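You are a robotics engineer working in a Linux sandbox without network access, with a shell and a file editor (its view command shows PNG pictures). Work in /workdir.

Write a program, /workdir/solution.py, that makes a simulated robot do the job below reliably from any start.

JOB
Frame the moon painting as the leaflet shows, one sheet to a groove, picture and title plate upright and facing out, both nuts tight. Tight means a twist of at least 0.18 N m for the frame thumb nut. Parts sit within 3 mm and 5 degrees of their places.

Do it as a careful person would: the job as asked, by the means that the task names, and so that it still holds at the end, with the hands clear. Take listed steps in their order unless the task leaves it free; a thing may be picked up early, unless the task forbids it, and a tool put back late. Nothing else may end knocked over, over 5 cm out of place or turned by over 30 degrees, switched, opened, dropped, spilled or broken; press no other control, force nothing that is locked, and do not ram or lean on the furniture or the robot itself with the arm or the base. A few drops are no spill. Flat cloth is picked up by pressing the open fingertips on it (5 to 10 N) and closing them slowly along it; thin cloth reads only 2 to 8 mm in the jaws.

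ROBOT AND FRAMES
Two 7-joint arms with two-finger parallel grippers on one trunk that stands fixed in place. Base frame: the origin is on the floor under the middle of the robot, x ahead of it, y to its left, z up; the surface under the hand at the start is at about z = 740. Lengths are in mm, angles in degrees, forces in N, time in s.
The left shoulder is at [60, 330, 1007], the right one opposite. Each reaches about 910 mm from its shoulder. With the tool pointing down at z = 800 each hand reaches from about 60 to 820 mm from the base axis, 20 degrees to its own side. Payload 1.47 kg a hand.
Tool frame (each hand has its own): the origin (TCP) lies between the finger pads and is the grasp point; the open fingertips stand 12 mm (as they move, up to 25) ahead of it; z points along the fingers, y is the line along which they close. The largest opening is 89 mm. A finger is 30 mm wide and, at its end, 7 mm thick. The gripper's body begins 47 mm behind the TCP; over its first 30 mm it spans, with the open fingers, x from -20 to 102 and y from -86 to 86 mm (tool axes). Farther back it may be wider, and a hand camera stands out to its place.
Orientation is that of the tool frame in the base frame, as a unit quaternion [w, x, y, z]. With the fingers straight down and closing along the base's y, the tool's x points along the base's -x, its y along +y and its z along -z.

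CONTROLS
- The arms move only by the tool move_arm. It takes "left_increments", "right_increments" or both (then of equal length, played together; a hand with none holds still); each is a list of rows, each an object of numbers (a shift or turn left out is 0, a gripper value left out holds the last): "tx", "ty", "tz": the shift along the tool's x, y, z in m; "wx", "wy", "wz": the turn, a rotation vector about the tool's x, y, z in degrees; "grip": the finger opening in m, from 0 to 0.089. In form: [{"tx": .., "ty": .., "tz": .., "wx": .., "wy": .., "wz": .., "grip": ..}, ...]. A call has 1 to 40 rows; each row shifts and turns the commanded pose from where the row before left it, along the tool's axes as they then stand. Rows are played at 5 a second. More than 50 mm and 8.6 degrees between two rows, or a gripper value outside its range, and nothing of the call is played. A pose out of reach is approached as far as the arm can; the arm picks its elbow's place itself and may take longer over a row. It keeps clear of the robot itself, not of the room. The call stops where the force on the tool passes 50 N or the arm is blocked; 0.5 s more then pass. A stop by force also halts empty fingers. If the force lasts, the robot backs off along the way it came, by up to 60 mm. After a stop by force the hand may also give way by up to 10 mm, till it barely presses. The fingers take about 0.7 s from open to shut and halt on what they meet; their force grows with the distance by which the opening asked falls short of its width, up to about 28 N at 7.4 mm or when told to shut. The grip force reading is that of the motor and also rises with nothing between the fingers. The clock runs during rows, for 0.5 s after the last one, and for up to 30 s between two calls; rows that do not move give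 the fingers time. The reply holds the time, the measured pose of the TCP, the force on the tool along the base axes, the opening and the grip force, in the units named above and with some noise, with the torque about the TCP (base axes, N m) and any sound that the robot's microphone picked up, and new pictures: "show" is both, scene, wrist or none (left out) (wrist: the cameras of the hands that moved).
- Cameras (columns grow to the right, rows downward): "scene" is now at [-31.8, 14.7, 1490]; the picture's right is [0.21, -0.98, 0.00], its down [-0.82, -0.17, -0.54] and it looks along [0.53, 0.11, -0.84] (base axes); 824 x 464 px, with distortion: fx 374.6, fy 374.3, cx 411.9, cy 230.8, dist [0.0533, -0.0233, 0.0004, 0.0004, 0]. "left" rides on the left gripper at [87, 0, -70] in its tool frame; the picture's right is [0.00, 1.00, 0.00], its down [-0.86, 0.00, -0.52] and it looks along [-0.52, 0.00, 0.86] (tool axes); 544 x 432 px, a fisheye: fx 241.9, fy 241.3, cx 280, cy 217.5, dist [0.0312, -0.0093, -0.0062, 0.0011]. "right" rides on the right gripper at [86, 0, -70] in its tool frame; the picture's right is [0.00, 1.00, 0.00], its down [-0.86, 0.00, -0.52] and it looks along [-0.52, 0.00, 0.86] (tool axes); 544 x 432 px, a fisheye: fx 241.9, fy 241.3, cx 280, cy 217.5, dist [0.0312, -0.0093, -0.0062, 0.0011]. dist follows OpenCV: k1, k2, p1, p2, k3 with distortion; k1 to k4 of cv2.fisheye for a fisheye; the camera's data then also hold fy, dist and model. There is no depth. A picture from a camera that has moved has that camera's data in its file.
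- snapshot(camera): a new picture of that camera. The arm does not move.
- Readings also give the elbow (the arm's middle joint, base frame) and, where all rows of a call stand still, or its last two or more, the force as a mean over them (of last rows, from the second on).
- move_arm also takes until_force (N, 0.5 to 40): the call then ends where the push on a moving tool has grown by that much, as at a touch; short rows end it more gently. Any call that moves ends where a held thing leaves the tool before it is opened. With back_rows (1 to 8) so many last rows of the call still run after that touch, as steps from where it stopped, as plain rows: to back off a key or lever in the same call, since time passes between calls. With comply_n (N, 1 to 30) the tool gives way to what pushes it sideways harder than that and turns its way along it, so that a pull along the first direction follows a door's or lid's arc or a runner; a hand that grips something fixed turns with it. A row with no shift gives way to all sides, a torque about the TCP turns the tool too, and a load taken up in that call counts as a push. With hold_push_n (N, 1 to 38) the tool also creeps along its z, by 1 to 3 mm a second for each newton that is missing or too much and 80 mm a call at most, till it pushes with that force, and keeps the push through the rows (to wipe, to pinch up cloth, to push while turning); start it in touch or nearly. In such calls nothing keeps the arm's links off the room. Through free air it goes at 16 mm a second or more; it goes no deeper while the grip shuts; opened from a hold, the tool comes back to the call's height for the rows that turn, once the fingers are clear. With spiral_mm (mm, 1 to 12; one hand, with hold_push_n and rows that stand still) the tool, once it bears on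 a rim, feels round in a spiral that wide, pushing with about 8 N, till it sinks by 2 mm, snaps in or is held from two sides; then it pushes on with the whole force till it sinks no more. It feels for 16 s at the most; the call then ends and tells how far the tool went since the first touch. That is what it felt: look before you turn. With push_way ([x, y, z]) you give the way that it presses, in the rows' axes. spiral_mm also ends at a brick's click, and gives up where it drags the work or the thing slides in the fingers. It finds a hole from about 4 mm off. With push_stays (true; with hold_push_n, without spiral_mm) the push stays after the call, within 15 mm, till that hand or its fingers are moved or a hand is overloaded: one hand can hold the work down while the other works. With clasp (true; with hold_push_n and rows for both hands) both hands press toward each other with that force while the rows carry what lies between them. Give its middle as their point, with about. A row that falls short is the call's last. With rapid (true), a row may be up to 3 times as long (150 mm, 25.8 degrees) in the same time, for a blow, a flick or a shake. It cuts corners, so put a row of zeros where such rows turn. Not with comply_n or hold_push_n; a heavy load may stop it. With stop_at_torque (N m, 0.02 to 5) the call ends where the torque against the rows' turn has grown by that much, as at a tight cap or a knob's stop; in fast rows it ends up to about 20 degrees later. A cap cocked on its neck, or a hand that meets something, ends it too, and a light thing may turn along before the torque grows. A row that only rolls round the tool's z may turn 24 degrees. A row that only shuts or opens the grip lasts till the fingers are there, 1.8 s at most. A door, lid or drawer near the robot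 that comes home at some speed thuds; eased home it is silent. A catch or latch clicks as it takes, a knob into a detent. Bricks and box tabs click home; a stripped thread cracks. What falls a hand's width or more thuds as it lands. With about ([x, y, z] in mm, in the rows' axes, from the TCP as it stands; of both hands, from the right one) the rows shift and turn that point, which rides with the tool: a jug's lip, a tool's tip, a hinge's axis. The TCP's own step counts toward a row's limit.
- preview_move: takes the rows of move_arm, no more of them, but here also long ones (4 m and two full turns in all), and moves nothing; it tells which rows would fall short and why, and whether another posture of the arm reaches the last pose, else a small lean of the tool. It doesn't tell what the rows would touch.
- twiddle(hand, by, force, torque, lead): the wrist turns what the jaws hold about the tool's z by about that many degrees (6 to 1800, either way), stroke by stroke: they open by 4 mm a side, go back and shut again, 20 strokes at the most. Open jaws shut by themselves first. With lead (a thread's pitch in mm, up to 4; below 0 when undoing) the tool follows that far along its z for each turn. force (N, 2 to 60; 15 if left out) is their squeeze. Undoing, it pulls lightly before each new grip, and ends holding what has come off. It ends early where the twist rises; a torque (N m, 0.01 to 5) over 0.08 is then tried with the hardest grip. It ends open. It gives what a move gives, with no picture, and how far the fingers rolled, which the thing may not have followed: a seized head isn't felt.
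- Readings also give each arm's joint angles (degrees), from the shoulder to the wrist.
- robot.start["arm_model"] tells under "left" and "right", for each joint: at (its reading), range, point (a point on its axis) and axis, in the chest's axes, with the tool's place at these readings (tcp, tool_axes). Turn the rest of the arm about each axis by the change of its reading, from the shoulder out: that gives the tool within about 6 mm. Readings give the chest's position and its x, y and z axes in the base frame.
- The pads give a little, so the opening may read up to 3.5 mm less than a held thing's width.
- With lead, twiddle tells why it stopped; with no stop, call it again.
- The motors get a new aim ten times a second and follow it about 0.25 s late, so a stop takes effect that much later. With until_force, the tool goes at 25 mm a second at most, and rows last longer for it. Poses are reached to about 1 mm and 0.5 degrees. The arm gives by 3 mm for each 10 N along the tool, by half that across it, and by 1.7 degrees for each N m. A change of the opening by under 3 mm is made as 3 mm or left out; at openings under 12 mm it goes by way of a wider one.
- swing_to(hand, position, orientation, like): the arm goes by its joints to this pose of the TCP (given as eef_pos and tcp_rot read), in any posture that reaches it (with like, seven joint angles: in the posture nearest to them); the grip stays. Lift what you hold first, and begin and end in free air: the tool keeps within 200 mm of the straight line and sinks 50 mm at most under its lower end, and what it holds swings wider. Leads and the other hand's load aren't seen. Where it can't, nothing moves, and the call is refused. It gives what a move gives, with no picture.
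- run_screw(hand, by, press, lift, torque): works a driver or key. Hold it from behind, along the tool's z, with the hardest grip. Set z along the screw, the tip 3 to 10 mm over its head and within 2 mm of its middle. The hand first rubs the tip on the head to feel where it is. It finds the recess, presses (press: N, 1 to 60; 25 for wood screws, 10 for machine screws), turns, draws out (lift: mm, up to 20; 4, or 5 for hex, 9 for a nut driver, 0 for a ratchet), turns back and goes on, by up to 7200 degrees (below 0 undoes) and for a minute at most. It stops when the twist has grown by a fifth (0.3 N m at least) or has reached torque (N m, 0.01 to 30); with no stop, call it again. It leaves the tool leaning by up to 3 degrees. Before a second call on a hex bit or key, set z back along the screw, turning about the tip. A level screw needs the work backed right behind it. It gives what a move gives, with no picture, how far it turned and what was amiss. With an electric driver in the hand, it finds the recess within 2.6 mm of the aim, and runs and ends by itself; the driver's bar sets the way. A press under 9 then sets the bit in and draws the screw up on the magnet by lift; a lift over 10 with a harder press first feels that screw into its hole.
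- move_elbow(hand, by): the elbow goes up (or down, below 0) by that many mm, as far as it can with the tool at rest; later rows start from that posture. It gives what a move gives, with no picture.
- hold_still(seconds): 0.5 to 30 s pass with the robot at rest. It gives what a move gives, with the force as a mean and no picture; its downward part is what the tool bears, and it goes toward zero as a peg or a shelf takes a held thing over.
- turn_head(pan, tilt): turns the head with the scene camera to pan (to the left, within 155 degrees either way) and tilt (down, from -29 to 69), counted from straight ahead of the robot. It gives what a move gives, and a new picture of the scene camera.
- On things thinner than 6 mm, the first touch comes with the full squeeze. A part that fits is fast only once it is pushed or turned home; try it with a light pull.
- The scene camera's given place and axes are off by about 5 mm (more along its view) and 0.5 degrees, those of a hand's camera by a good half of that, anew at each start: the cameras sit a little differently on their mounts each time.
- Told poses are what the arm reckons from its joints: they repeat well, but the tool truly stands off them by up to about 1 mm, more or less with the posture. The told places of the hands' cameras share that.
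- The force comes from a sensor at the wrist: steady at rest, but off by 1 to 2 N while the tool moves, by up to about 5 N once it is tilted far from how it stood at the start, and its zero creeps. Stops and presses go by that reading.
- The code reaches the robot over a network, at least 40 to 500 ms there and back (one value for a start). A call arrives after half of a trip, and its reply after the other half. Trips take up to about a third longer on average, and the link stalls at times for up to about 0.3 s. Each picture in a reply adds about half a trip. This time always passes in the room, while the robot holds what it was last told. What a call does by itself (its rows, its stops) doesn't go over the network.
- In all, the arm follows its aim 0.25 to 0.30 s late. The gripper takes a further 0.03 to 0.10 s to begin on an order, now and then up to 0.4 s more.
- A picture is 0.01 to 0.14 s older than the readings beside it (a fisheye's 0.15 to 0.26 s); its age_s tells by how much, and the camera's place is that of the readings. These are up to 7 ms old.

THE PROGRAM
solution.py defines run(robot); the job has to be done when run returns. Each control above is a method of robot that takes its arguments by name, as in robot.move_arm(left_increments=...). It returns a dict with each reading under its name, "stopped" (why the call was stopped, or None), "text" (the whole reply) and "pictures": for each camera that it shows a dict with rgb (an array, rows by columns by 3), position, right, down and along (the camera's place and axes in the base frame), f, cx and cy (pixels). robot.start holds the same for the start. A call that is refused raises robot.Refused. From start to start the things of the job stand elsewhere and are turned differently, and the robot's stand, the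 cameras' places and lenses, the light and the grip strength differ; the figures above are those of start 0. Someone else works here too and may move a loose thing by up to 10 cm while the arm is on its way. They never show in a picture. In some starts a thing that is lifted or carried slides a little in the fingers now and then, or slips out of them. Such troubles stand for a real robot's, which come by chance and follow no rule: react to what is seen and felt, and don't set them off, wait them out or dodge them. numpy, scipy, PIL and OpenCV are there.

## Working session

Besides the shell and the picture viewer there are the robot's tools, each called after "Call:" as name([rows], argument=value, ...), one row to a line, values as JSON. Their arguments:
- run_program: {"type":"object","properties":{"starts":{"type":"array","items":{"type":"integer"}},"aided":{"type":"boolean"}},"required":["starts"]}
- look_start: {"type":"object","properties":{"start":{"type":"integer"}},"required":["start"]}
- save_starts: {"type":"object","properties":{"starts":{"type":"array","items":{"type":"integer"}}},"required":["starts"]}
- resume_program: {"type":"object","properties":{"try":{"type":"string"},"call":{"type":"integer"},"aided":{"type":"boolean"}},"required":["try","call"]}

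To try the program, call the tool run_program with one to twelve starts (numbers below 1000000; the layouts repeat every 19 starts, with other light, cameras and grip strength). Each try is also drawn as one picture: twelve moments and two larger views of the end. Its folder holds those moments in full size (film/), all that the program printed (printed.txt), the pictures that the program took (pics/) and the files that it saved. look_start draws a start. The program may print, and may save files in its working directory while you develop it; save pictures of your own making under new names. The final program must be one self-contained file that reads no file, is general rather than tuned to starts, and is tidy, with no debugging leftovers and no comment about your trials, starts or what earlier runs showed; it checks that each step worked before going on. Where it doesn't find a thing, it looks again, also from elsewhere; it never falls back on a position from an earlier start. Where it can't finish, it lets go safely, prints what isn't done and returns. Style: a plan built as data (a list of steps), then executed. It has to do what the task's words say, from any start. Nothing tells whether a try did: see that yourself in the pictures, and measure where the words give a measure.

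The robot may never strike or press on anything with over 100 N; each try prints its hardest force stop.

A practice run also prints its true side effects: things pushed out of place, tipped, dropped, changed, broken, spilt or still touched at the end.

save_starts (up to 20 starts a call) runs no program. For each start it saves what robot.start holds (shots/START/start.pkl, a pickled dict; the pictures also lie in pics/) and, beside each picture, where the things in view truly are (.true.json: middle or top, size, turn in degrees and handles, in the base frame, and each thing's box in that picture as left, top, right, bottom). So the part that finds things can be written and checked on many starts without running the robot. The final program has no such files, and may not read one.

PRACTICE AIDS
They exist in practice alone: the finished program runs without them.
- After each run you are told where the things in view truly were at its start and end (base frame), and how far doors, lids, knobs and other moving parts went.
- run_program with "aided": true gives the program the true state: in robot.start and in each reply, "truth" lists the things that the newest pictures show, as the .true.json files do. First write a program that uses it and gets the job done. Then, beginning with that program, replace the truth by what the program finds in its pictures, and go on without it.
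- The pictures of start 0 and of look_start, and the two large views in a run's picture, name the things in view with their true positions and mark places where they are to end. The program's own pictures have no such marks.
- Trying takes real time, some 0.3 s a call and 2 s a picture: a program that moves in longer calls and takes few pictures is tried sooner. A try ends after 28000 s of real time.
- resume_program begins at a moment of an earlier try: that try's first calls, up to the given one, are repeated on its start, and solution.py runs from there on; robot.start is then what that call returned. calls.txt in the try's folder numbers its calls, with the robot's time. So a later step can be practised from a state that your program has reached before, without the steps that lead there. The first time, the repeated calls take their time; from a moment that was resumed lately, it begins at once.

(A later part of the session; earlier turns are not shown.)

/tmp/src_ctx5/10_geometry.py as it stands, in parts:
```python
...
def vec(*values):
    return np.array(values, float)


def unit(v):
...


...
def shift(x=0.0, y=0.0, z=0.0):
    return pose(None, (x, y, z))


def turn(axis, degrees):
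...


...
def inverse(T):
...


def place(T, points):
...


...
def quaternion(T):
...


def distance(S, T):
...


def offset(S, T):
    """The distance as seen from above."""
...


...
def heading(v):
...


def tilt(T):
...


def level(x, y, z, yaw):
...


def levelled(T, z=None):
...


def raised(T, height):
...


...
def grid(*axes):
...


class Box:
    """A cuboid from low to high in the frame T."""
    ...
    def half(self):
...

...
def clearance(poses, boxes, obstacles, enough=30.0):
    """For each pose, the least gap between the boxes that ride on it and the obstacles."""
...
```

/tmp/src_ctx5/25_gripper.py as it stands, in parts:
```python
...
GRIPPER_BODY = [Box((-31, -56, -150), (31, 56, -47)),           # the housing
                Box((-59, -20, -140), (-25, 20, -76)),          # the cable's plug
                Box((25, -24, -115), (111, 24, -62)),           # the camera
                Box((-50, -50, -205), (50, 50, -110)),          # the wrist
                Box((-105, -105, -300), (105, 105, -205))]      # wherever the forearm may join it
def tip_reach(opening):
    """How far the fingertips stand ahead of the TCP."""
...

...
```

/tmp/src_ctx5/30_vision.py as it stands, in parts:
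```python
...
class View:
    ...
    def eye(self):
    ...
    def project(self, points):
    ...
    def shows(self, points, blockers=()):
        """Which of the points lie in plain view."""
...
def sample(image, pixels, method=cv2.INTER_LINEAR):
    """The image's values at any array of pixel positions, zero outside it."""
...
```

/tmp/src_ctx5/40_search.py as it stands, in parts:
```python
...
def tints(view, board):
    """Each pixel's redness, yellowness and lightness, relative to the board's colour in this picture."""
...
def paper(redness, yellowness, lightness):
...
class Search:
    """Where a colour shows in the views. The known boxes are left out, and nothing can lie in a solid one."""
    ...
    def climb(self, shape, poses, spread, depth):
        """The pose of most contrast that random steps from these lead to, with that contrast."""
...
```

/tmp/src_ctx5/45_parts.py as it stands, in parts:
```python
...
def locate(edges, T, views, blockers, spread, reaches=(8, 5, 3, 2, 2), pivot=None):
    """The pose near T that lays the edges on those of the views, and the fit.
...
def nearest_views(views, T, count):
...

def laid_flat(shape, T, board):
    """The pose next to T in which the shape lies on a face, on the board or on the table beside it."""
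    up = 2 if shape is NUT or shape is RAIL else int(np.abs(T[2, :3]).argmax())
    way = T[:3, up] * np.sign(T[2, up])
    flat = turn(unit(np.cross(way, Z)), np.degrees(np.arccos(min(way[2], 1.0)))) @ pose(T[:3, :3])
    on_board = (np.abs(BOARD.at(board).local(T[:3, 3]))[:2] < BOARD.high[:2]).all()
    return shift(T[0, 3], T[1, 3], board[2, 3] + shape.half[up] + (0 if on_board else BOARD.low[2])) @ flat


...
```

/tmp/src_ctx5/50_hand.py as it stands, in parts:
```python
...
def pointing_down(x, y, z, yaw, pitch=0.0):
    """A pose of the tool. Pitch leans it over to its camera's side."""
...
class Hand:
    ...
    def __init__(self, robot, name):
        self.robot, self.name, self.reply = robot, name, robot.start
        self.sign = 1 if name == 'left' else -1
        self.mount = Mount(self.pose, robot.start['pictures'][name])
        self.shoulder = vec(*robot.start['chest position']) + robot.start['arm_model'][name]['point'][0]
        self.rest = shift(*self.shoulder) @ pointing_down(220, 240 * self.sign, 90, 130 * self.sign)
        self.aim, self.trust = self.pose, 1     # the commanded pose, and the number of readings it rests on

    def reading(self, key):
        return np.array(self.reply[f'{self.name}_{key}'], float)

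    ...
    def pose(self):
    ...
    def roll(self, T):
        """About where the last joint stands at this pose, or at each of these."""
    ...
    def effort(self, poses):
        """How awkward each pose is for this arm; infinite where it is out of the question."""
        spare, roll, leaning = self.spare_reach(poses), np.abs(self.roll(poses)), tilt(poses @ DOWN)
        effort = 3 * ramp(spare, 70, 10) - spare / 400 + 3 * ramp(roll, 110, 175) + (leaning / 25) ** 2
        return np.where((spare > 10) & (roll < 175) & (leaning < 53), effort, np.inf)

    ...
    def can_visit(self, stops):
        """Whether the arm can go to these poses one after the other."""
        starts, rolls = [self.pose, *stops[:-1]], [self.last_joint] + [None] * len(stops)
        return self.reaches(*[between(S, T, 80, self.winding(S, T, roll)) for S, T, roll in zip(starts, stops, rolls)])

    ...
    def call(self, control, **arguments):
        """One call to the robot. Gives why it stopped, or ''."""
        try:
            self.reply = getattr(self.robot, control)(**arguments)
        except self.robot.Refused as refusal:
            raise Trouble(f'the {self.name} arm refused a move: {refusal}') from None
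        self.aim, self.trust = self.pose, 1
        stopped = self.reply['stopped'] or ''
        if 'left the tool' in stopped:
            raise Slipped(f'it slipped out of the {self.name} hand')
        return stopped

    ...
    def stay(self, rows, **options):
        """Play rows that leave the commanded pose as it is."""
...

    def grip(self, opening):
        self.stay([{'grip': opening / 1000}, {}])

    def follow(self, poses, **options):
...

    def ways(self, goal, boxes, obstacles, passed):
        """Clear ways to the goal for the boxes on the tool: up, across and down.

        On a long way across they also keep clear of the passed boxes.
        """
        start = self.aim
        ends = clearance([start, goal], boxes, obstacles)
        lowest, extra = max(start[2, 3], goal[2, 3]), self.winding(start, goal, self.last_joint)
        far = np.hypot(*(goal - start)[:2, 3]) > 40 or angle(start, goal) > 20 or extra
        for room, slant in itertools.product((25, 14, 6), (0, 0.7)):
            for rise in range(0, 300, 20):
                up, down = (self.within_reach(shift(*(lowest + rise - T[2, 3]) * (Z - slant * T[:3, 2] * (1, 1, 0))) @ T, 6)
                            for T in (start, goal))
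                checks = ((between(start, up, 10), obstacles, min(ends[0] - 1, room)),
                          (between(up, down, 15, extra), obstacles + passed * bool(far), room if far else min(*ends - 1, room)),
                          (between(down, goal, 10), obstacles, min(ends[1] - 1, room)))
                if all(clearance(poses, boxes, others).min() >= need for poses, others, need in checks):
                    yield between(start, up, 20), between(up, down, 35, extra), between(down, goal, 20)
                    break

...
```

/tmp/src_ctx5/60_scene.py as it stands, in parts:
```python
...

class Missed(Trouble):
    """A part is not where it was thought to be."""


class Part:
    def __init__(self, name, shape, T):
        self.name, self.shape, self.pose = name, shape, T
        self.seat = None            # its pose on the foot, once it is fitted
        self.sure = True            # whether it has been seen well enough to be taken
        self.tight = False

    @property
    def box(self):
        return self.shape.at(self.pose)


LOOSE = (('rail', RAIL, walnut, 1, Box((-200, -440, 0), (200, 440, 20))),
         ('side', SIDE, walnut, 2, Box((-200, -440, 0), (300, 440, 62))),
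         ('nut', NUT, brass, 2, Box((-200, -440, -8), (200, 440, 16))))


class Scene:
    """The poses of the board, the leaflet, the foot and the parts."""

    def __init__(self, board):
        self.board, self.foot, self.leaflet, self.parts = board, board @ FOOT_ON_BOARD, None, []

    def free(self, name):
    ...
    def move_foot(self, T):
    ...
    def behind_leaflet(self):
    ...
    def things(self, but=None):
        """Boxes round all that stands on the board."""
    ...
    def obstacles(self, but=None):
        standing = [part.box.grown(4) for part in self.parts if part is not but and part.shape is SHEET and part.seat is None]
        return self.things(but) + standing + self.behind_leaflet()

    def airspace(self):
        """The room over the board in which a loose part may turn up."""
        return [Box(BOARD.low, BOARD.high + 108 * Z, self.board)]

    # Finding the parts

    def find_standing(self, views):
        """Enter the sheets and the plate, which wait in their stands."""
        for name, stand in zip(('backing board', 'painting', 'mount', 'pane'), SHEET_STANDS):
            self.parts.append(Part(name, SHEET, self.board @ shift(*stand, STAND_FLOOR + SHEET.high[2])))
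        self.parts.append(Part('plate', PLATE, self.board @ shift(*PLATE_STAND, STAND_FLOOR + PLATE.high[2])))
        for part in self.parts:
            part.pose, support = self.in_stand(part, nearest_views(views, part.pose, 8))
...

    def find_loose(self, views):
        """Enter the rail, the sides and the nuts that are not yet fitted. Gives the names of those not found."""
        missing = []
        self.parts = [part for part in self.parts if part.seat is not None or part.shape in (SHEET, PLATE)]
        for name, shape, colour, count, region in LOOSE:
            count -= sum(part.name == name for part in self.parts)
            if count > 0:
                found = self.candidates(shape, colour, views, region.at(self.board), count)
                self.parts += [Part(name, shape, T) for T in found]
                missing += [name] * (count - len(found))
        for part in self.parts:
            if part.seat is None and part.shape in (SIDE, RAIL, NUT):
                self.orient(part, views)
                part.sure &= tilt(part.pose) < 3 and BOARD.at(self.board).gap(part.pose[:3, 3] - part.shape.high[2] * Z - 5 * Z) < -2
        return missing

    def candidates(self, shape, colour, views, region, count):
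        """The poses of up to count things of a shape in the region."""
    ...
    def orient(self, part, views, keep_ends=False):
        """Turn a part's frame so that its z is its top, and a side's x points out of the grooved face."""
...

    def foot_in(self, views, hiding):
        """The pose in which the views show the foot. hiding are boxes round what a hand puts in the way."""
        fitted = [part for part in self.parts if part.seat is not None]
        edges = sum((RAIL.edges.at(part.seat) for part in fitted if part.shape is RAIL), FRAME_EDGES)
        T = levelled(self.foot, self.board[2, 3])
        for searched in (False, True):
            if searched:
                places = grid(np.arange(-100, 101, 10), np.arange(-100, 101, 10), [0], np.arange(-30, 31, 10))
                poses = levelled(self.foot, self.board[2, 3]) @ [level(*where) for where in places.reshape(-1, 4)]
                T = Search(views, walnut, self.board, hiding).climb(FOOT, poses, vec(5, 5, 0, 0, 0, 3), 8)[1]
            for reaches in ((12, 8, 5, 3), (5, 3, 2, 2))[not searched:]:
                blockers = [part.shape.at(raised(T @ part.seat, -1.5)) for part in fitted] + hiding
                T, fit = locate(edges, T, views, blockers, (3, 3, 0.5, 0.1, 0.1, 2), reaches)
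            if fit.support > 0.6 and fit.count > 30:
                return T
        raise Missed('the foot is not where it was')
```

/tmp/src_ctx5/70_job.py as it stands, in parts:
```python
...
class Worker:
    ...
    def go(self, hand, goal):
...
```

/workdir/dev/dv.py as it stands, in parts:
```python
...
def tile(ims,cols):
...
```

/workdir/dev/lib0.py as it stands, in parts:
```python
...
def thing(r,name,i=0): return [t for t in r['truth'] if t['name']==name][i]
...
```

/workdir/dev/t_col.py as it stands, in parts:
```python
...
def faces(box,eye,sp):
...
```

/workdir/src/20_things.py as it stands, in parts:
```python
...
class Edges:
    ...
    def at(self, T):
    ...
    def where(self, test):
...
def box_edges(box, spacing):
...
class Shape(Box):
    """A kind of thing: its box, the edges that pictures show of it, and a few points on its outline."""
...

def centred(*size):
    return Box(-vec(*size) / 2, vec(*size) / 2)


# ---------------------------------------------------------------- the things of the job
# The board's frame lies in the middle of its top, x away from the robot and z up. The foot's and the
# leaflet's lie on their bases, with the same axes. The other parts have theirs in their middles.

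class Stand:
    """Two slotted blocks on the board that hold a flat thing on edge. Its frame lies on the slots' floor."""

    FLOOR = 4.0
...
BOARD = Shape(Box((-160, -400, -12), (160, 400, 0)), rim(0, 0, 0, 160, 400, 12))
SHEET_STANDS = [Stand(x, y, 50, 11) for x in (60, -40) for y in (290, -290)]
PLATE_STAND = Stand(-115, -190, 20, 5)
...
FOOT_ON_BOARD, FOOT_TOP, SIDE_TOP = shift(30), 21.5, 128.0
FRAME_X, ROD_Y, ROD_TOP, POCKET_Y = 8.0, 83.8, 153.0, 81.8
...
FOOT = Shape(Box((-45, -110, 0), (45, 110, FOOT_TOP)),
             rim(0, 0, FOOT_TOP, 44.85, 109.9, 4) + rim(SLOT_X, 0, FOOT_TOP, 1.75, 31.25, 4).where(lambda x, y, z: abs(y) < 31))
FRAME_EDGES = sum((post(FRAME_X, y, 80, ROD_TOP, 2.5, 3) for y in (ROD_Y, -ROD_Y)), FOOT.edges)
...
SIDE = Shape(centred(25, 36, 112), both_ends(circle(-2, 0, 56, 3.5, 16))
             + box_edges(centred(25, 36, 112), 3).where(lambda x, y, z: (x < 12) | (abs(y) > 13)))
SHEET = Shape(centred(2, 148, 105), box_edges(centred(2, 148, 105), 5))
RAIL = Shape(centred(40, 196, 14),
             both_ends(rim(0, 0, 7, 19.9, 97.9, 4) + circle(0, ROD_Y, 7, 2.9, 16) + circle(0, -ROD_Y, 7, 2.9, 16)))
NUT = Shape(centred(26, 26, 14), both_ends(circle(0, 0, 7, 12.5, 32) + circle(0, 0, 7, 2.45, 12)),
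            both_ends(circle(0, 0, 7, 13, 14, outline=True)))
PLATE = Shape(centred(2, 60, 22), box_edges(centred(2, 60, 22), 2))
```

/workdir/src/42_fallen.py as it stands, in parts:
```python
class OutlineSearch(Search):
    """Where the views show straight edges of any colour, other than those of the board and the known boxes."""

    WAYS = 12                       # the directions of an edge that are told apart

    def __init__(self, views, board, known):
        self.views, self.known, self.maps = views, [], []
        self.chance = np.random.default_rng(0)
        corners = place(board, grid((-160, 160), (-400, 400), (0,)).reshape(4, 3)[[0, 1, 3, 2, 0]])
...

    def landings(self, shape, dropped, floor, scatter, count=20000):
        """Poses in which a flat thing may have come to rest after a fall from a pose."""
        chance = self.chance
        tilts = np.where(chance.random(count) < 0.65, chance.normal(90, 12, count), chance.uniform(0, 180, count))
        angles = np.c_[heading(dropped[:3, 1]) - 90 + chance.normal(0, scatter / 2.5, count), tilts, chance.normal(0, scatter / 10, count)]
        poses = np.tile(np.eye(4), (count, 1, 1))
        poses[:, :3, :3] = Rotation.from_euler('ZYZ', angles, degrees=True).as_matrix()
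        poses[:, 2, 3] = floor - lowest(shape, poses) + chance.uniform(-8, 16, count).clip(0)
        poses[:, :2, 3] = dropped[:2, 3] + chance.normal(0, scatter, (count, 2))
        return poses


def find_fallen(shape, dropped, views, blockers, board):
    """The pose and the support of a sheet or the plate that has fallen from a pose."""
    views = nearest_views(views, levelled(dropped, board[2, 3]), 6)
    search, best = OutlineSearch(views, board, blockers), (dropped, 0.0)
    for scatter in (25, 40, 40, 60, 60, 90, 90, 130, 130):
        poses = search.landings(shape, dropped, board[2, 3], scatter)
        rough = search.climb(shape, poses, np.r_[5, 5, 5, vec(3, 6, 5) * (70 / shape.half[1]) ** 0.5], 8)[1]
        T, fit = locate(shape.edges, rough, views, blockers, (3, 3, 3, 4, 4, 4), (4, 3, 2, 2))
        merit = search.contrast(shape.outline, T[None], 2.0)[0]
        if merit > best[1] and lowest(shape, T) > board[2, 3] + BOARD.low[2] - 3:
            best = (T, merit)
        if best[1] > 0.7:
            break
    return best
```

View /tmp/m.png

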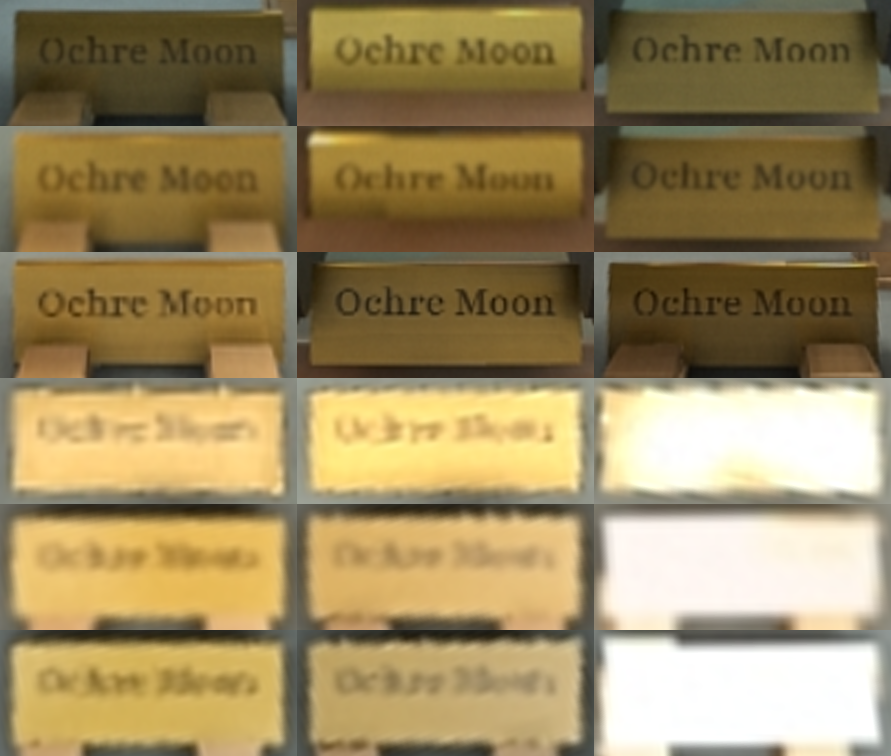

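```bash
cd /workdir && rm -rf /tmp/src_ctx6 && cp -r src /tmp/src_ctx6 && git init -q 2>/dev/null; rm -rf .git; mv src/42_fallen.py src/47_flats.py && python3 - <<'E'
import re
p='/workdir/src/20_things.py';s=open(p).read()
s=s.replace('''def centred(*size):
    return Box(-vec(*size) / 2, vec(*size) / 2)
''','''def centred(*size):
    return Box(-vec(*size) / 2, vec(*size) / 2)


def lowest(shape, T):
    return (T[..., 2, :3] @ shape.outline.points.T).min(-1) + T[..., 2, 3]


def highest(shape, T):
    return (T[..., 2, :3] @ shape.outline.points.T).max(-1) + T[..., 2, 3]
''')
s=s.replace('''PLATE = Shape(centred(2, 60, 22), box_edges(centred(2, 60, 22), 2))
''','''PLATE = Shape(centred(2, 60, 22), box_edges(centred(2, 60, 22), 2))

STANDS = {SHEET: SHEET_STANDS, PLATE: [PLATE_STAND]}        # the flat things, and where they can stand
''')
open(p,'w').write(s)

p='/workdir/src/45_parts.py';s=open(p).read()
s=s.replace('''def laid_flat(shape, T, board):
    """The pose next to T in which the shape lies on a face, on the board or on the table beside it."""
    up = 2 if shape is NUT or shape is RAIL else int(np.abs(T[2, :3]).argmax())
    way = T[:3, up] * np.sign(T[2, up])
    flat = turn(unit(np.cross(way, Z)), np.degrees(np.arccos(min(way[2], 1.0)))) @ pose(T[:3, :3])
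    on_board = (np.abs(BOARD.at(board).local(T[:3, 3]))[:2] < BOARD.high[:2]).all()
    return shift(T[0, 3], T[1, 3], board[2, 3] + shape.half[up] + (0 if on_board else BOARD.low[2])) @ flat
''','''def squared(T, up):
    """The turn next to that of T in which its axis number up is plumb."""
    way = T[:3, up] * np.sign(T[2, up])
    return turn(unit(np.cross(way, Z)), np.degrees(np.arccos(min(way[2], 1.0)))) @ pose(T[:3, :3])


def laid_flat(shape, T, board):
    """The pose next to T in which the shape lies on a face, on the board or on the table beside it."""
    up = 2 if shape is NUT or shape is RAIL else int(np.abs(T[2, :3]).argmax())
    on_board = (np.abs(BOARD.at(board).local(T[:3, 3]))[:2] < BOARD.high[:2]).all()
    height = board[2, 3] + shape.half[up] + (0 if on_board else BOARD.low[2])
    return shift(T[0, 3], T[1, 3], height) @ squared(T, up)


def straightened(shape, T):
    """The pose of a leaning thing once it is set straight on its lower edge."""
    up = int(np.abs(T[2, :3]).argmax())
    return shift(*T[:3, 3] + shape.half[up] * (Z - np.sign(T[2, up]) * T[:3, up])) @ squared(T, up)
''')
open(p,'w').write(s)

p='/workdir/src/47_flats.py';s=open(p).read()
s=s[s.index('class OutlineSearch'):s.index('    def landings')]
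s='''# ---------------------------------------------------------------- the sheets and the plate in pictures

'''+s+'''    def landings(self, shape, dropped, floor, scatter, count=20000):
        """Poses in which a flat thing may have come to rest after a fall from a pose."""
        chance = self.chance
        yaws = heading(dropped[:3, 1]) - 90 + chance.normal(0, scatter / 2.5, count)
        tilts = np.where(chance.random(count) < 0.65, chance.normal(90, 12, count), chance.uniform(0, 180, count))
        angles = np.c_[yaws, tilts, chance.normal(0, scatter / 10, count)]
        poses = np.tile(np.eye(4), (count, 1, 1))
        poses[:, :3, :3] = Rotation.from_euler('ZYZ', angles, degrees=True).as_matrix()
        poses[::10, :3, :3] = Rotation.random(count // 10, chance).as_matrix()
        poses[1::20, :3, :3] = dropped[:3, :3]
        poses[:, 2, 3] = floor - lowest(shape, poses) + chance.uniform(-8, 16, count).clip(0)
        poses[:, :2, 3] = dropped[:2, 3] + chance.normal(0, scatter, (count, 2))
        return poses

    def guesses(self, shape, T, floor, scatters):
        """Rough poses of a flat thing that is near T, or has fallen from there and strayed by the scatters."""
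        spread = np.r_[5, 5, 5, vec(3, 6, 5) * (70 / shape.half[1]) ** 0.5]
        seeds = [T[None]] * 2 + [self.landings(shape, T, floor, scatter) for scatter in scatters]
        return [T] + [self.climb(shape, poses, spread, 8)[1] for poses in seeds]


def face_tints(view, T, across, up, board):
    """The tints at a grid of points on the face of a flat thing."""
    pixels = view.project(place(T, grid([-1], across, up)[0]))
    return [sample(tint, pixels) for tint in tints(view, board)]


def sky(view, T, board):
    """How much bluer a sheet's face is above than below, as that of the upright painting is."""
    yellowness = face_tints(view, T, np.arange(-50, 51, 5), np.arange(-35, 36, 5), board)[1]
    return np.median(yellowness[:, :5]) - np.median(yellowness[:, -5:])


def lettering(view, T, board):
    """How much darker the plate's face is just above its middle, where its title is."""
    shade = face_tints(view, T, np.arange(-14, 15), np.arange(-2, 8), board)[2].mean(0)
    return (shade[0] + shade[-1]) / 2 - shade[3:7].mean()


def face_up(T, sign, enough, views, blockers, board):
    """Of the four poses with the same outline as T, the one in which the views show the sign on the face.

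    Where none shows enough of it, the face is taken to be the side that is not seen.
    """
    def rating(P):
        facing = [view for view in views if unit(P[:3, 3] - view.eye) @ P[:3, 0] > 0.3
                  and view.shows(P[None, :3, 3], blockers)[0]]
        return max((sign(view, P, board) for view in facing), default=enough)

    return max((T @ turn(axis, by) for axis, by in ((X, 0), (Z, 180), (X, 180), (Y, 180))), key=rating)


def sheet_names(view, poses, board):
    """Which sheet stands at each of the four poses, by a view of their faces."""
    likeness = []
    for T in poses:
        middle = face_tints(view, T, np.arange(-40, 41, 5), np.arange(-20, 21, 5), board)
        border = face_tints(view, T, np.r_[-74:-57, 58:75], np.arange(-30, 31, 5), board)
        likeness.append({'backing board': np.median(middle[0]), 'painting': abs(sky(view, T, board)),
                         'mount': paper(*border).mean() * 0.5, 'pane': -np.median(middle[0])})
    return max(itertools.permutations(likeness[0]),
               key=lambda names: sum(entry[name] for entry, name in zip(likeness, names)))


'''
open(p,'w').write(s)

p='/workdir/src/50_hand.py';s=open(p).read()
s=s.replace('''        self.aim, self.trust = self.pose, 1     # the commanded pose, and the number of readings it rests on
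''','''        self.aim, self.trust = self.pose, 1     # the commanded pose, and the number of readings it rests on
        self.posture = self.joints[:6]          # an easy posture of the arm
        self.least_opening = 0.0                # below this, what it held is gone
''')
s=s.replace('''    @property
    def wrench(self):''','''    @property
    def joints(self):
        return self.reading('joint angles')

    @property
    def wound_up(self):
        """Whether the shoulder has worked itself round toward the end of its range."""
        return abs(self.joints[0]) > 110 or abs(self.joints[2]) > 110

    @property
    def wrench(self):''')
s=s.replace('''    @property
    def last_joint(self):
        return self.reading('joint angles')[6]

''','').replace('self.last_joint','self.joints[6]')
s=s.replace("(leaning < 53)","(leaning < 62)")
s=s.replace('''        if 'left the tool' in stopped:
            raise''','''        if 'left the tool' in stopped or self.opening < self.least_opening:
            self.least_opening = 0.0
            raise''')
s=s.replace('''    def grip(self, opening):
        self.stay(''','''    def grip(self, opening):
        self.least_opening = 0.0
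        self.stay(''')
s=s.replace("self.least_opening = 0.0                # below","self.least_opening = -np.inf            # below").replace("self.least_opening = 0.0","self.least_opening = -np.inf")
s=s.replace('''    def ways(self, goal,''','''    def swing_to_rest(self):
        like = [*self.posture, self.roll(self.rest)]
        self.call('swing_to', hand=self.name, position=self.rest[:3, 3].tolist(), orientation=quaternion(self.rest),
                  like=[float(joint) for joint in like])

    def ways(self, goal,''')
open(p,'w').write(s)
E
cat > src/55_grasps.py <<'E'
# ---------------------------------------------------------------- ways to hold the parts

STANDOFF = 65.0                     # the TCP's height over a part when the hand stops to look at it


class Grasp:
    """The tool's pose T in a part's frame, the part's width there and the opening to come with.

    The fingers go to the entry pose and close on a span; these differ from T and the width where the part
    swings round once it is lifted. A grasp that feels lowers its fingertips to the ground before it closes.
    """

    def __init__(self, T, width, opening, cost, entry=None, span=None, feels=False):
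        self.T, self.width, self.opening, self.cost, self.feels = T, width, opening, cost, feels
        self.entry, self.span = T if entry is None else entry, span or width


def grasps(shape, widths, heights, pitches, bites, gaps=(12, 5)):
    """All grasps across the widths (by yaw) whose fingertips pass a point of the shape's axis by a bite.

    Of the heights, bites and gaps the first are the best.
    """
    found, ranked = [], (enumerate(options) for options in (heights, bites, gaps))
    for (yaw, width), pitch, (i, height), (j, bite), (k, gap) in itertools.product(widths.items(), pitches, *ranked):
        T = pointing_down(0, 0, height, yaw, pitch) @ shift(z=bite - tip_reach(width))
        if clearance([T], GRIPPER_BODY, [shape])[0] > 6:
            cost = 0.7 * i + 0.7 * j + k + 1.5 * (width < max(widths.values()))
            found.append(Grasp(T, width, width + 2 * gap, cost))
    return found


def sheet_grasps():
    """Grasps on a sheet's faces at any edge or corner. A lying sheet is met at a slant, one finger under it."""
    found = []
    for quarter, slant, yaw in itertools.product(range(4), range(-60, 61, 10), (90, 270)):
        half_width, half_height = SHEET.half[1:][::(-1) ** quarter]
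        spots = [(share * (half_width - 16), 0, (12, 8)) for share in (0, 0.5, -0.5, 1, -1)]
        for along, slope, bites in [*spots, (half_width, 45, (20, 14))]:
            edge = turn(X, 90 * quarter) @ shift(0, along, half_height) @ turn(X, -slope) @ pointing_down(0, 0, 0, yaw)
            for rank, bite in enumerate(bites):
                thickness = 2 / np.cos(np.radians(slant))
                span = thickness + bite * np.tan(np.radians(abs(slant)))
                opening = span + (10 if slant else 18)
                aside = np.sign(slant) * ((opening - thickness) / 2 - 2)
                entry = edge @ turn(X, slant) @ shift(0, aside, bite - tip_reach(opening))
                cost = 1.5 * rank + (slant / 25) ** 2 + abs(slant) / 20 + abs(along) / 60
                found.append(Grasp(edge @ shift(z=bite - tip_reach(2)), 2, opening, cost, entry, span))
    return found


def plate_grasps():
    """Grasps on the plate's ends from all round, and those that pinch it off the ground."""
    ends = {0: 60, 180: 60}
    found = [Grasp(grasp.T @ shift(x), 60, grasp.opening, grasp.cost + abs(x) / 4)
             for grasp in grasps(PLATE, ends, (0,), range(-180, 180, 5), (4, 1), (7,)) for x in (0, 3, -3)]
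    return found + [Grasp(grasp.T, 60, grasp.opening, 2.5, grasp.T @ shift(z=-4), feels=True)
                    for grasp in grasps(PLATE, ends, (0,), (90, -90), (1,), (5,))]


def side_grasps(steepest):
    return grasps(SIDE, {0: 36, 180: 36, 90: 25, 270: 25}, (34, 16, -2), range(-steepest, steepest + 1, 15), (8, 0))


def nut_grasps(steepest):
    widths = dict.fromkeys(range(0, 360, 15), 26)
    return grasps(NUT, widths, (0,), range(-steepest, steepest + 1, 15), (4.5, 1.5, -1.5), (10, 5))


# The grasps in which a part can be fitted, and those in which it can be moved about.
FITTING = {SIDE: side_grasps(45),
           SHEET: grasps(SHEET, {90: 2, 270: 2}, (52.5,), range(-30, 31, 10), (12,), (13,)),
           RAIL: grasps(RAIL, {90: 40, 270: 40}, (0,), range(-20, 21, 10), (4.5, 2, 0)),
           NUT: nut_grasps(30),
           PLATE: grasps(PLATE, {0: 60}, (18.8,), (30, 35), (15,), (10,))}
MOVING = {SIDE: side_grasps(120), SHEET: sheet_grasps(), RAIL: FITTING[RAIL], NUT: nut_grasps(45), PLATE: plate_grasps()}


def backed_off(T, by):
    """The tool, or each of them, drawn back upward in the plane of its fingers."""
    T = T.copy()
    T[..., :3, 3] += unit(Z - T[..., 2:3, 1] * T[..., :3, 1]) * np.asarray(by)[..., None]
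    return T


class Move:
    """A part to be taken by a hand in a grasp and put at a goal, after hovering over it."""

    def __init__(self, part, hand, grasp, goal, hover):
        self.part, self.hand, self.grasp, self.goal, self.hover = part, hand, grasp, goal, hover

    @property
    def pick(self):
        return self.part.gripped_pose @ self.grasp.entry

    @property
    def standoff(self):
        """How far above the grasp the hand stops to look at the part."""
        return highest(self.part.shape, self.part.pose) - self.pick[2, 3] + STANDOFF

    @property
    def lift(self):
        """How far the hand has to rise for the part to hang free."""
        shape = self.part.shape
        return 30 + max(lowest(shape, self.part.pose) - lowest(shape, self.pick @ inverse(self.grasp.T)), 0)

    @property
    def stops(self):
        end = self.goal @ self.grasp.T
        return [backed_off(self.pick, self.standoff), self.pick, raised(self.pick, self.lift), raised(end, self.hover), end]


E
python3 - <<'E'
p='/workdir/src/60_scene.py';s=open(p).read()
s=s.replace('''class Missed(Trouble):
    """A part is not where it was thought to be."""
''','''class Missed(Trouble):
    """A part is not where it was thought to be."""

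    def __init__(self, part, how='is not where it was'):
        super().__init__(f'the {part.name} {how}')
        self.part = part
''')
s=s.replace('''        self.seat = None            # its pose on the foot, once it is fitted
''','''        self.seat = None            # its pose on the foot, once it is fitted
        self.stand = None           # the stand in which a sheet or the plate waits
''')
s=s.replace('''        return self.shape.at(self.pose)

''','''        return self.shape.at(self.pose)

    @property
    def gripped_pose(self):
        """Its pose once the fingers close. What leans in a stand is set straight by them."""
        return straightened(self.shape, self.pose) if self.stand else self.pose

    @property
    def ready(self):
        """Whether it may be fitted as it is. A sheet or the plate has to stand upright first."""
        return self.shape not in STANDS or self.stand is not None and tilt(self.pose) < 20

''',1)
s=s.replace('''         ('nut', NUT, brass, 2, Box((-200, -440, -8), (200, 440, 16))))
''','''         ('nut', NUT, brass, 2, Box((-200, -440, -8), (200, 440, 16))))
# What shows which way up a part is, and how much of that is enough.
SIGNS = {'painting': (sky, 0.2), 'plate': (lettering, 0.03)}
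''')
s=s.replace('''        self.board, self.foot, self.leaflet, self.parts = board, board @ FOOT_ON_BOARD, None, []
''','''        self.board, self.foot, self.leaflet = board, board @ FOOT_ON_BOARD, None
        self.parts, self.lost = [], []

    def lose(self, part):
        """Strike a part off until it is found again."""
        self.parts.remove(part)
        part.seat, part.stand, part.sure = None, None, False
        if part.shape in STANDS:
            self.lost.append(part)
''')
a,b=s.index('    # Finding the parts'),s.index('    def find_loose')
s=s[:a]+'''    # Finding the sheets and the plate

    def set_in(self, stand, shape, T):
        """The pose next to T in which a flat thing stands straight in a stand."""
        local = inverse(self.board @ stand.T) @ T
        axes = local[:3, :3].round()
        return self.board @ stand.T @ pose(axes, (0, local[1, 3], np.abs(axes[2]) @ shape.half))

    def stand_of(self, shape, T):
        """The stand in which a thing at this pose stands, or None."""
        for stand in STANDS.get(shape, ()):
            slot = self.board @ stand.T
            if abs(T[:3, 0] @ slot[:3, 0]) > 0.96 and np.abs(T[:3, :3].T @ slot[:3, 1]).max() > 0.998:
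                if offset(T, slot) < 25 and distance(straightened(shape, T), self.set_in(stand, shape, T)) < 3.5:
                    return stand
        return None

    def find_standing(self, views, overview):
        """Enter the sheets and the plate, which wait in their stands."""
        for shape, stands in STANDS.items():
            poses = [self.board @ stand.T @ shift(z=shape.high[2]) for stand in stands]
            names = sheet_names(overview, poses, self.board) if shape is SHEET else ['plate']
            for name, T, stand in zip(names, poses, stands):
                part = Part(name, shape, T)
                part.stand = stand
                part.sure = name not in SIGNS or name == 'painting' and sky(overview, T, self.board) > SIGNS[name][1]
                self.parts.append(part)
        for part in self.parts:
            part.pose, _ = self.in_stand(part, nearest_views(views, part.pose, 8))

    def in_stand(self, part, views):
        """The pose of a sheet or the plate that leans in its stand, and the support."""
        straight = self.set_in(part.stand, part.shape, part.pose)
        base = level(*straight[:2, 3], lowest(part.shape, straight), heading(self.board[:3, 0]))
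        fits = [locate(part.shape.edges, base @ turn(Y, leaning) @ inverse(base) @ straight, views, self.blockers(part),
                       (0.8, 2, 0.7, 0.1, 3, 0.5), pivot=base) for leaning in (-4.5, 0, 4.5)]
        T, fit = max(fits, key=lambda entry: entry[1].support)
        return T, fit.support

    def find_flat(self, part, views, scatters=()):
        """Look for a sheet or the plate near its pose, and as far as the scatters go. True if it is found."""
        shape, floor, best = part.shape, self.board[2, 3], 0.62
        tall = [box for box in self.things(part) if box.middle[2, 3] > floor + 20]
        search, found = OutlineSearch(views, self.board, tall + self.behind_leaflet()), None
        for rough in search.guesses(shape, part.pose, floor, scatters):
            T, fit = locate(shape.edges, rough, views, self.blockers(part), (3, 3, 3, 4, 4, 4), (4, 3, 2, 2))
            merit = fit.support * fit.count / (fit.count + 20)
            if merit > best and floor + BOARD.low[2] - 3 < lowest(shape, T) < floor + ROD_TOP:
                best, found = merit, T
        if found is not None:
            part.pose, part.stand = found, self.stand_of(shape, found)
        return found is not None

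    def find_lost(self, views):
        """Enter the sheets and the plate that have fallen. Gives the names of those not found."""
        for part in list(self.lost):
            near = nearest_views(views, levelled(part.pose, self.board[2, 3]), len(views) // 2)
            if self.find_flat(part, near, (25, 25, 40, 40, 60, 60, 90, 90, 130, 130)):
                self.lost.remove(part)
                self.parts.append(part)
        return [part.name for part in self.lost]

    def orient_flat(self, part, views):
        """Turn a flat part's frame so that its face is at -x and its top at +z. Plain sheets go any way."""
        if part.name in SIGNS:
            part.pose = face_up(part.pose, *SIGNS[part.name], views, self.blockers(part), self.board)
        else:
            part.pose = part.pose @ turn(X, 180 * (part.pose[2, 2] < 0))
            part.pose = part.pose @ turn(Z, 180 * (part.pose[:3, 0] @ self.board[:3, 0] < 0))

    # Finding the other parts

'''+s[b:]
s=s.replace("if part.seat is not None or part.shape in (SHEET, PLATE)]","if part.seat is not None or part.shape in STANDS]")
s=s.replace("if part.seat is None and part.shape in (SIDE, RAIL, NUT):","if part.seat is None and part.shape not in STANDS:")
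a=s.index('    def foot_in')
s=s[:a]+'''    def find_near(self, part, views):
        """Look for a part near its pose, and see which way up it is. True if it is found."""
        if part.shape in STANDS:
            if not self.find_flat(part, views):
                return False
            self.orient_flat(part, views)
            return True
        colour = next(colour for name, _, colour, _, _ in LOOSE if name == part.name)
        self.parts.remove(part)
        found = self.candidates(part.shape, colour, views, centred(70, 70, 40).at(pose(None, part.pose[:3, 3])), 1)
        self.parts.append(part)
        if found:
            part.pose = found[0] @ turn(X, 180 * (found[0][:3, 2] @ part.pose[:3, 2] < 0))
            self.orient(part, views, keep_ends=part.shape is SIDE)
        return bool(found)

    # The frame

    def track_foot(self, views, hiding=(), search=False):
        """Correct the foot's pose by the views. True if they show it.

        hiding are boxes round what a hand puts in the way. With search it is also looked for farther off.
        """
        fitted = [part for part in self.parts if part.seat is not None]
        edges = sum((RAIL.edges.at(part.seat) for part in fitted if part.shape is RAIL), FRAME_EDGES)
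        T = start = levelled(self.foot, self.board[2, 3])
        for searched in (False, True)[:1 + search]:
            if searched:
                places = grid(np.arange(-100, 101, 10), np.arange(-100, 101, 10), [0], np.arange(-30, 31, 10))
                poses = start @ [level(*where) for where in places.reshape(-1, 4)]
                T = Search(views, walnut, self.board, hiding).climb(FOOT, poses, vec(5, 5, 0, 0, 0, 3), 8)[1]
            for reaches in ((12, 8, 5, 3), (5, 3, 2, 2))[not searched:]:
                blockers = [part.shape.at(raised(T @ part.seat, -1.5)) for part in fitted] + list(hiding)
                T, fit = locate(edges, T, views, blockers, (3, 3, 0.5, 0.1, 0.1, 2), reaches)
            if fit.support > 0.6 and fit.count > 30:
                self.move_foot(T)
                return True
        return False

    def shows_seated(self, part, views):
        """Whether the views show a fitted part on its seat."""
        self.track_foot(views, search=len(views) > 1)
        T, fit = locate(part.shape.edges, part.pose, views, self.blockers(part), (2, 2, 2, 1, 1, 1))
        return fit.support > (0.3 if part.shape is SHEET else 0.42) and distance(T, part.pose) < 3.5


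'''
open(p,'w').write(s)
E
tail -3 src/40_search.py; head -5 src/45_parts.py
```

```text
    return T if score > 0.15 else None


# ---------------------------------------------------------------- locating the parts

def locate(edges, T, views, blockers, spread, reaches=(8, 5, 3, 2, 2), pivot=None):
    """The pose near T that lays the edges on those of the views, and the fit.
```

```bash
cd /workdir && grep -n "SAY\|TAKE\|FOUND\|sight " runs/030_start40/log.txt | cut -c1-210 | head -40; grep -n "SAY\|FOUND" runs/030_start44/log.txt | cut -c1-200 | tail -8; grep -n -B6 "SAY" runs/030_start53/log.txt | cut -c1-160 | head -24
```

```text
6:[27] FOUND [('rail', [-85.0, 0.0, 7.0], 0, True), ('side', [5.0, -175.0, 56.0], 0, True), ('side', [221.0, -153.0, 37.0], 45, False), ('nut', [13.0, 143.0, 7.0], 0, True), ('nut', [141.0, -70.0, 7.0], 0, True
11:[40] SAY left side: the side is not where it was; looking again.
13:[67] FOUND [('rail', [-85.0, 0.0, 7.0], 0, True), ('side', [5.0, -175.0, 56.0], 0, True), ('side', [221.0, -153.0, 37.0], 46, False), ('nut', [13.0, 142.0, 7.0], 0, True), ('nut', [141.0, -70.0, 7.0], 0, Tru
18:[80] SAY left side: the side is not where it was; looking again.
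20:[107] FOUND [('rail', [-85.0, 0.0, 7.0], 0, True), ('side', [5.0, -175.0, 56.0], 0, True), ('side', [221.0, -152.0, 37.0], 46, False), ('nut', [13.0, 143.0, 7.0], 0, True), ('nut', [141.0, -70.0, 7.0], 0, Tr
25:[120] SAY left side: the side is not where it was; looking again.
27:[147] FOUND [('rail', [-85.0, 0.0, 7.0], 0, True), ('side', [5.0, -174.0, 56.0], 0, True), ('side', [218.0, -152.0, 40.0], 45, False), ('nut', [13.0, 142.0, 7.0], 0, True), ('nut', [141.0, -70.0, 7.0], 0, Tr
32:[160] SAY left side: the side is not where it was; looking again.
34:[186] FOUND [('rail', [-85.0, 0.0, 7.0], 0, True), ('side', [5.0, -175.0, 56.0], 0, True), ('side', [217.0, -151.0, 41.0], 42, False), ('nut', [13.0, 143.0, 7.0], 0, True), ('nut', [141.0, -70.0, 7.0], 0, Tr
39:[199] TAKE side left pitch 0 w 36 cost 0.7 at [   5.3 -174.7   56.1] tilt 0 to [38.1 82.2 71.8] cpu 80
41:[202] sight SIDE v [80] sup 0.96 n 122 d [-0.4  0.7 -0.1] 2.2 err [-0.1  0.9 -0.3] tilt 0.1/0
43:[205] sight SIDE v [81] sup 0.92 n 122 d [-0.5  0.   0.2] 0.4 err [-0.5  0.9 -0.1] tilt 0.1/0
56:[218] TAKE side right pitch 45 w 36 cost 1.4 at [ 221.4 -152.4   36.9] tilt 46 to [-130. -370.   56.] cpu 83
58:[222] sight SIDE v [84] sup 1.00 n 106 d [-0.8  0.8 -0.7] 0.4 err [-0.   1.4 -0.2] tilt 46.0/46
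60:[225] sight SIDE v [85] sup 0.90 n 66 d [0.  0.3 0.7] 0.3 err [0.  1.7 0.5] tilt 45.7/46
70:[247] TAKE side left pitch -15 w 36 cost 0.0 at [-131.6 -369.1   56.1] tilt 0 to [ 37.2 -81.3  72. ] cpu 86
72:[250] sight SIDE v [91] sup 0.93 n 122 d [ 0.1  0.5 -0.1] 1.1 err [ 0.9  1.2 -0.3] tilt 0.0/0
74:[253] sight SIDE v [92] sup 0.95 n 122 d [-0.6  0.1  0. ] 0.3 err [ 0.3  1.3 -0.3] tilt 0.0/0
88:[267] TAKE backing board left pitch 0 w 2 cost 0.0 at [ 57.3 290.7  56.1] tilt 3 to [48.   0.5 73.9] cpu 86
110:[294] TAKE painting left pitch 0 w 2 cost 0.0 at [ -44.2 -289.6   56.2] tilt 0 to [41.6  0.1 74. ] cpu 87
116:[304] SAY painting: it slipped out of the left hand; looking again.
119:[330] FOUND [('rail', [-85.0, 0.0, 7.0], 0, True), ('nut', [13.0, 142.0, 7.0], 0, True), ('nut', [141.0, -70.0, 7.0], 0, True)] missing []
120:[330] TAKE painting right pitch 0 w 2 cost 0.0 at [ -46.1 -289.9   56.6] tilt 2 to [41.6  0.  74. ] cpu 90
123:[335] SAY painting: the painting is not where it was; looking again.
126:[363] FOUND [('rail', [-85.0, 0.0, 7.0], 0, True), ('nut', [13.0, 142.0, 7.0], 0, True), ('nut', [141.0, -70.0, 7.0], 0, True)] missing []
127:[363] TAKE painting right pitch 0 w 2 cost 0.0 at [ -46.1 -289.9   56.6] tilt 2 to [41.6  0.1 74.1] cpu 92
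130:[368] SAY painting: the painting is not where it was; looking again.
133:[396] FOUND [('rail', [-85.0, 0.0, 7.0], 0, True), ('nut', [13.0, 142.0, 7.0], 0, True), ('nut', [141.0, -70.0, 7.0], 0, True)] missing []
134:[396] TAKE painting right pitch 0 w 2 cost 0.0 at [ -46.1 -289.9   56.6] tilt 2 to [41.5  0.2 74. ] cpu 96
137:[401] SAY painting: the painting is not where it was; looking again.
140:[429] FOUND [('rail', [-85.0, 0.0, 7.0], 0, True), ('nut', [13.0, 142.0, 7.0], 0, True), ('nut', [141.0, -70.0, 7.0], 0, True)] missing []
141:[429] TAKE painting right pitch 0 w 2 cost 0.0 at [ -46.1 -289.9   56.6] tilt 2 to [41.6  0.  74. ] cpu 99
144:[434] SAY painting: the painting is not where it was; looking again.
147:[462] FOUND [('rail', [-85.0, 0.0, 7.0], 0, True), ('nut', [13.0, 142.0, 7.0], 0, True), ('nut', [141.0, -70.0, 7.0], 0, True)] missing []
148:[462] TAKE painting right pitch 0 w 2 cost 0.0 at [ -46.1 -289.9   56.6] tilt 2 to [41.6  0.2 74.1] cpu 102
151:[467] SAY painting: the painting is not where it was; looking again.
154:[495] FOUND [('rail', [-85.0, -0.0, 7.0], 0, True), ('nut', [13.0, 142.0, 7.0], 0, True), ('nut', [141.0, -70.0, 7.0], 0, True)] missing []
155:[495] SAY Stopped: the step "painting" keeps failing. Not done: painting, mount, pane, top rail, left nut, left nut tight, right nut, right nut tight, title plate.
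184:[362] FOUND [('nut', [170.0, -55.0, -1.0], 49, False)] missing []
189:[377] SAY right nut: the nut cannot be taken where it lies; looking again.
191:[403] FOUND [('nut', [170.0, -55.0, -1.0], 51, False)] missing []
196:[418] SAY right nut: the nut cannot be taken where it lies; looking again.
198:[444] FOUND [('nut', [169.0, -55.0, -7.0], 20, False)] missing []
203:[458] SAY right nut: the nut cannot be taken where it lies; looking again.
205:[485] FOUND [('nut', [169.0, -55.0, -1.0], 51, False)] missing []
206:[485] SAY Stopped: the step "right nut" keeps failing. Not done: right nut, right nut tight, title plate.
156-[215] foot/check FOOT v [54] sup 0.77 n 152 d [-0.6  0.6  0. ] 0.1 err [-0.4  0.5 -0.1] tilt 0.0/0
157-[215] check NUT v [54] sup 0.89 n 44 d [-0.4 -0.8  0.1] 0.1 err [ 0.4  0.7 -0. ] tilt 0.1/0
158-[217]   t472 l move 2  p [476.5 185.5 961.5] F [-0.3 -0.3  0.2] T [0.05, -0.04, -0.02] op 43.7 elb 1303  
159-[219] foot/attempt FOOT v [55] sup 0.52 n 197 d [-0.5  0.2  0.1] 0.1 err [-0.9  0.8 -0. ] tilt 0.0/0
160-[219] foot/attempt FOOT v [55] sup 0.24 n 184 d [-1.5  0.6  0.2] 1.4 
161-[219] foot/attempt FOOT v [55] sup 0.22 n 184 d [-0.6 -0.1  0.1] 0.3 
162:[219] SAY left nut tight: the foot is not where it was; looking again.
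--
164-[246] foot/look_again FOOT v [56, 57, 58] sup 0.82 n 2618 d [-0.3 -0.6  0.1] 0.1 err [-0.8 -0.1 -0.1] tilt 0.1/0
165-[246] FOUND [('nut', [17.0, 158.0, 7.0], 0, True)] missing []
166-[249]   t555 l move 2  p [476.9 184.6 962.6] F [-0.1  0.3  0. ] T [-0.03, -0.01, -0.02] op 44.0 elb 1303  
167-[251] foot/attempt FOOT v [68] sup 0.52 n 200 d [0.2 0.7 0.2] 0.2 err [-0.5  0.6  0. ] tilt 0.0/0
168-[251] foot/attempt FOOT v [68] sup 0.17 n 189 d [ 1.3 -0.5 -0.1] 0.5 
169-[251] foot/attempt FOOT v [68] sup 0.16 n 188 d [ 0.2 -0.3 -0. ] 0.0 
170:[251] SAY left nut tight: the foot is not where it was; looking again.
--
172-[278] foot/look_again FOOT v [69, 70, 71] sup 0.81 n 2626 d [0.  0.  0.1] 0.1 err [-0.7 -0.1 -0.1] tilt 0.1/0
173-[278] FOUND [('nut', [18.0, 158.0, 7.0], 0, True)] missing []
174-[281]   t638 l move 2  p [475.8 184.6 962.4] F [0.2 0.  0.3] T [0.01, 0.03, -0.04] op 43.7 elb 1303  
175-[283] foot/attempt FOOT v [81] sup 0.51 n 199 d [-0.   0.9  0.1] 0.2 err [-0.7  0.8 -0.1] tilt 0.0/0
176-[283] foot/attempt FOOT v [81] sup 0.19 n 188 d [ 1.1 -0.2 -0.1] 0.1 
177-[283] foot/attempt FOOT v [81] sup 0.19 n 187 d [ 0.1 -0.7 -0. ] 0.1 
178:[283] SAY left nut tight: the foot is not where it was; looking again.
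--
```

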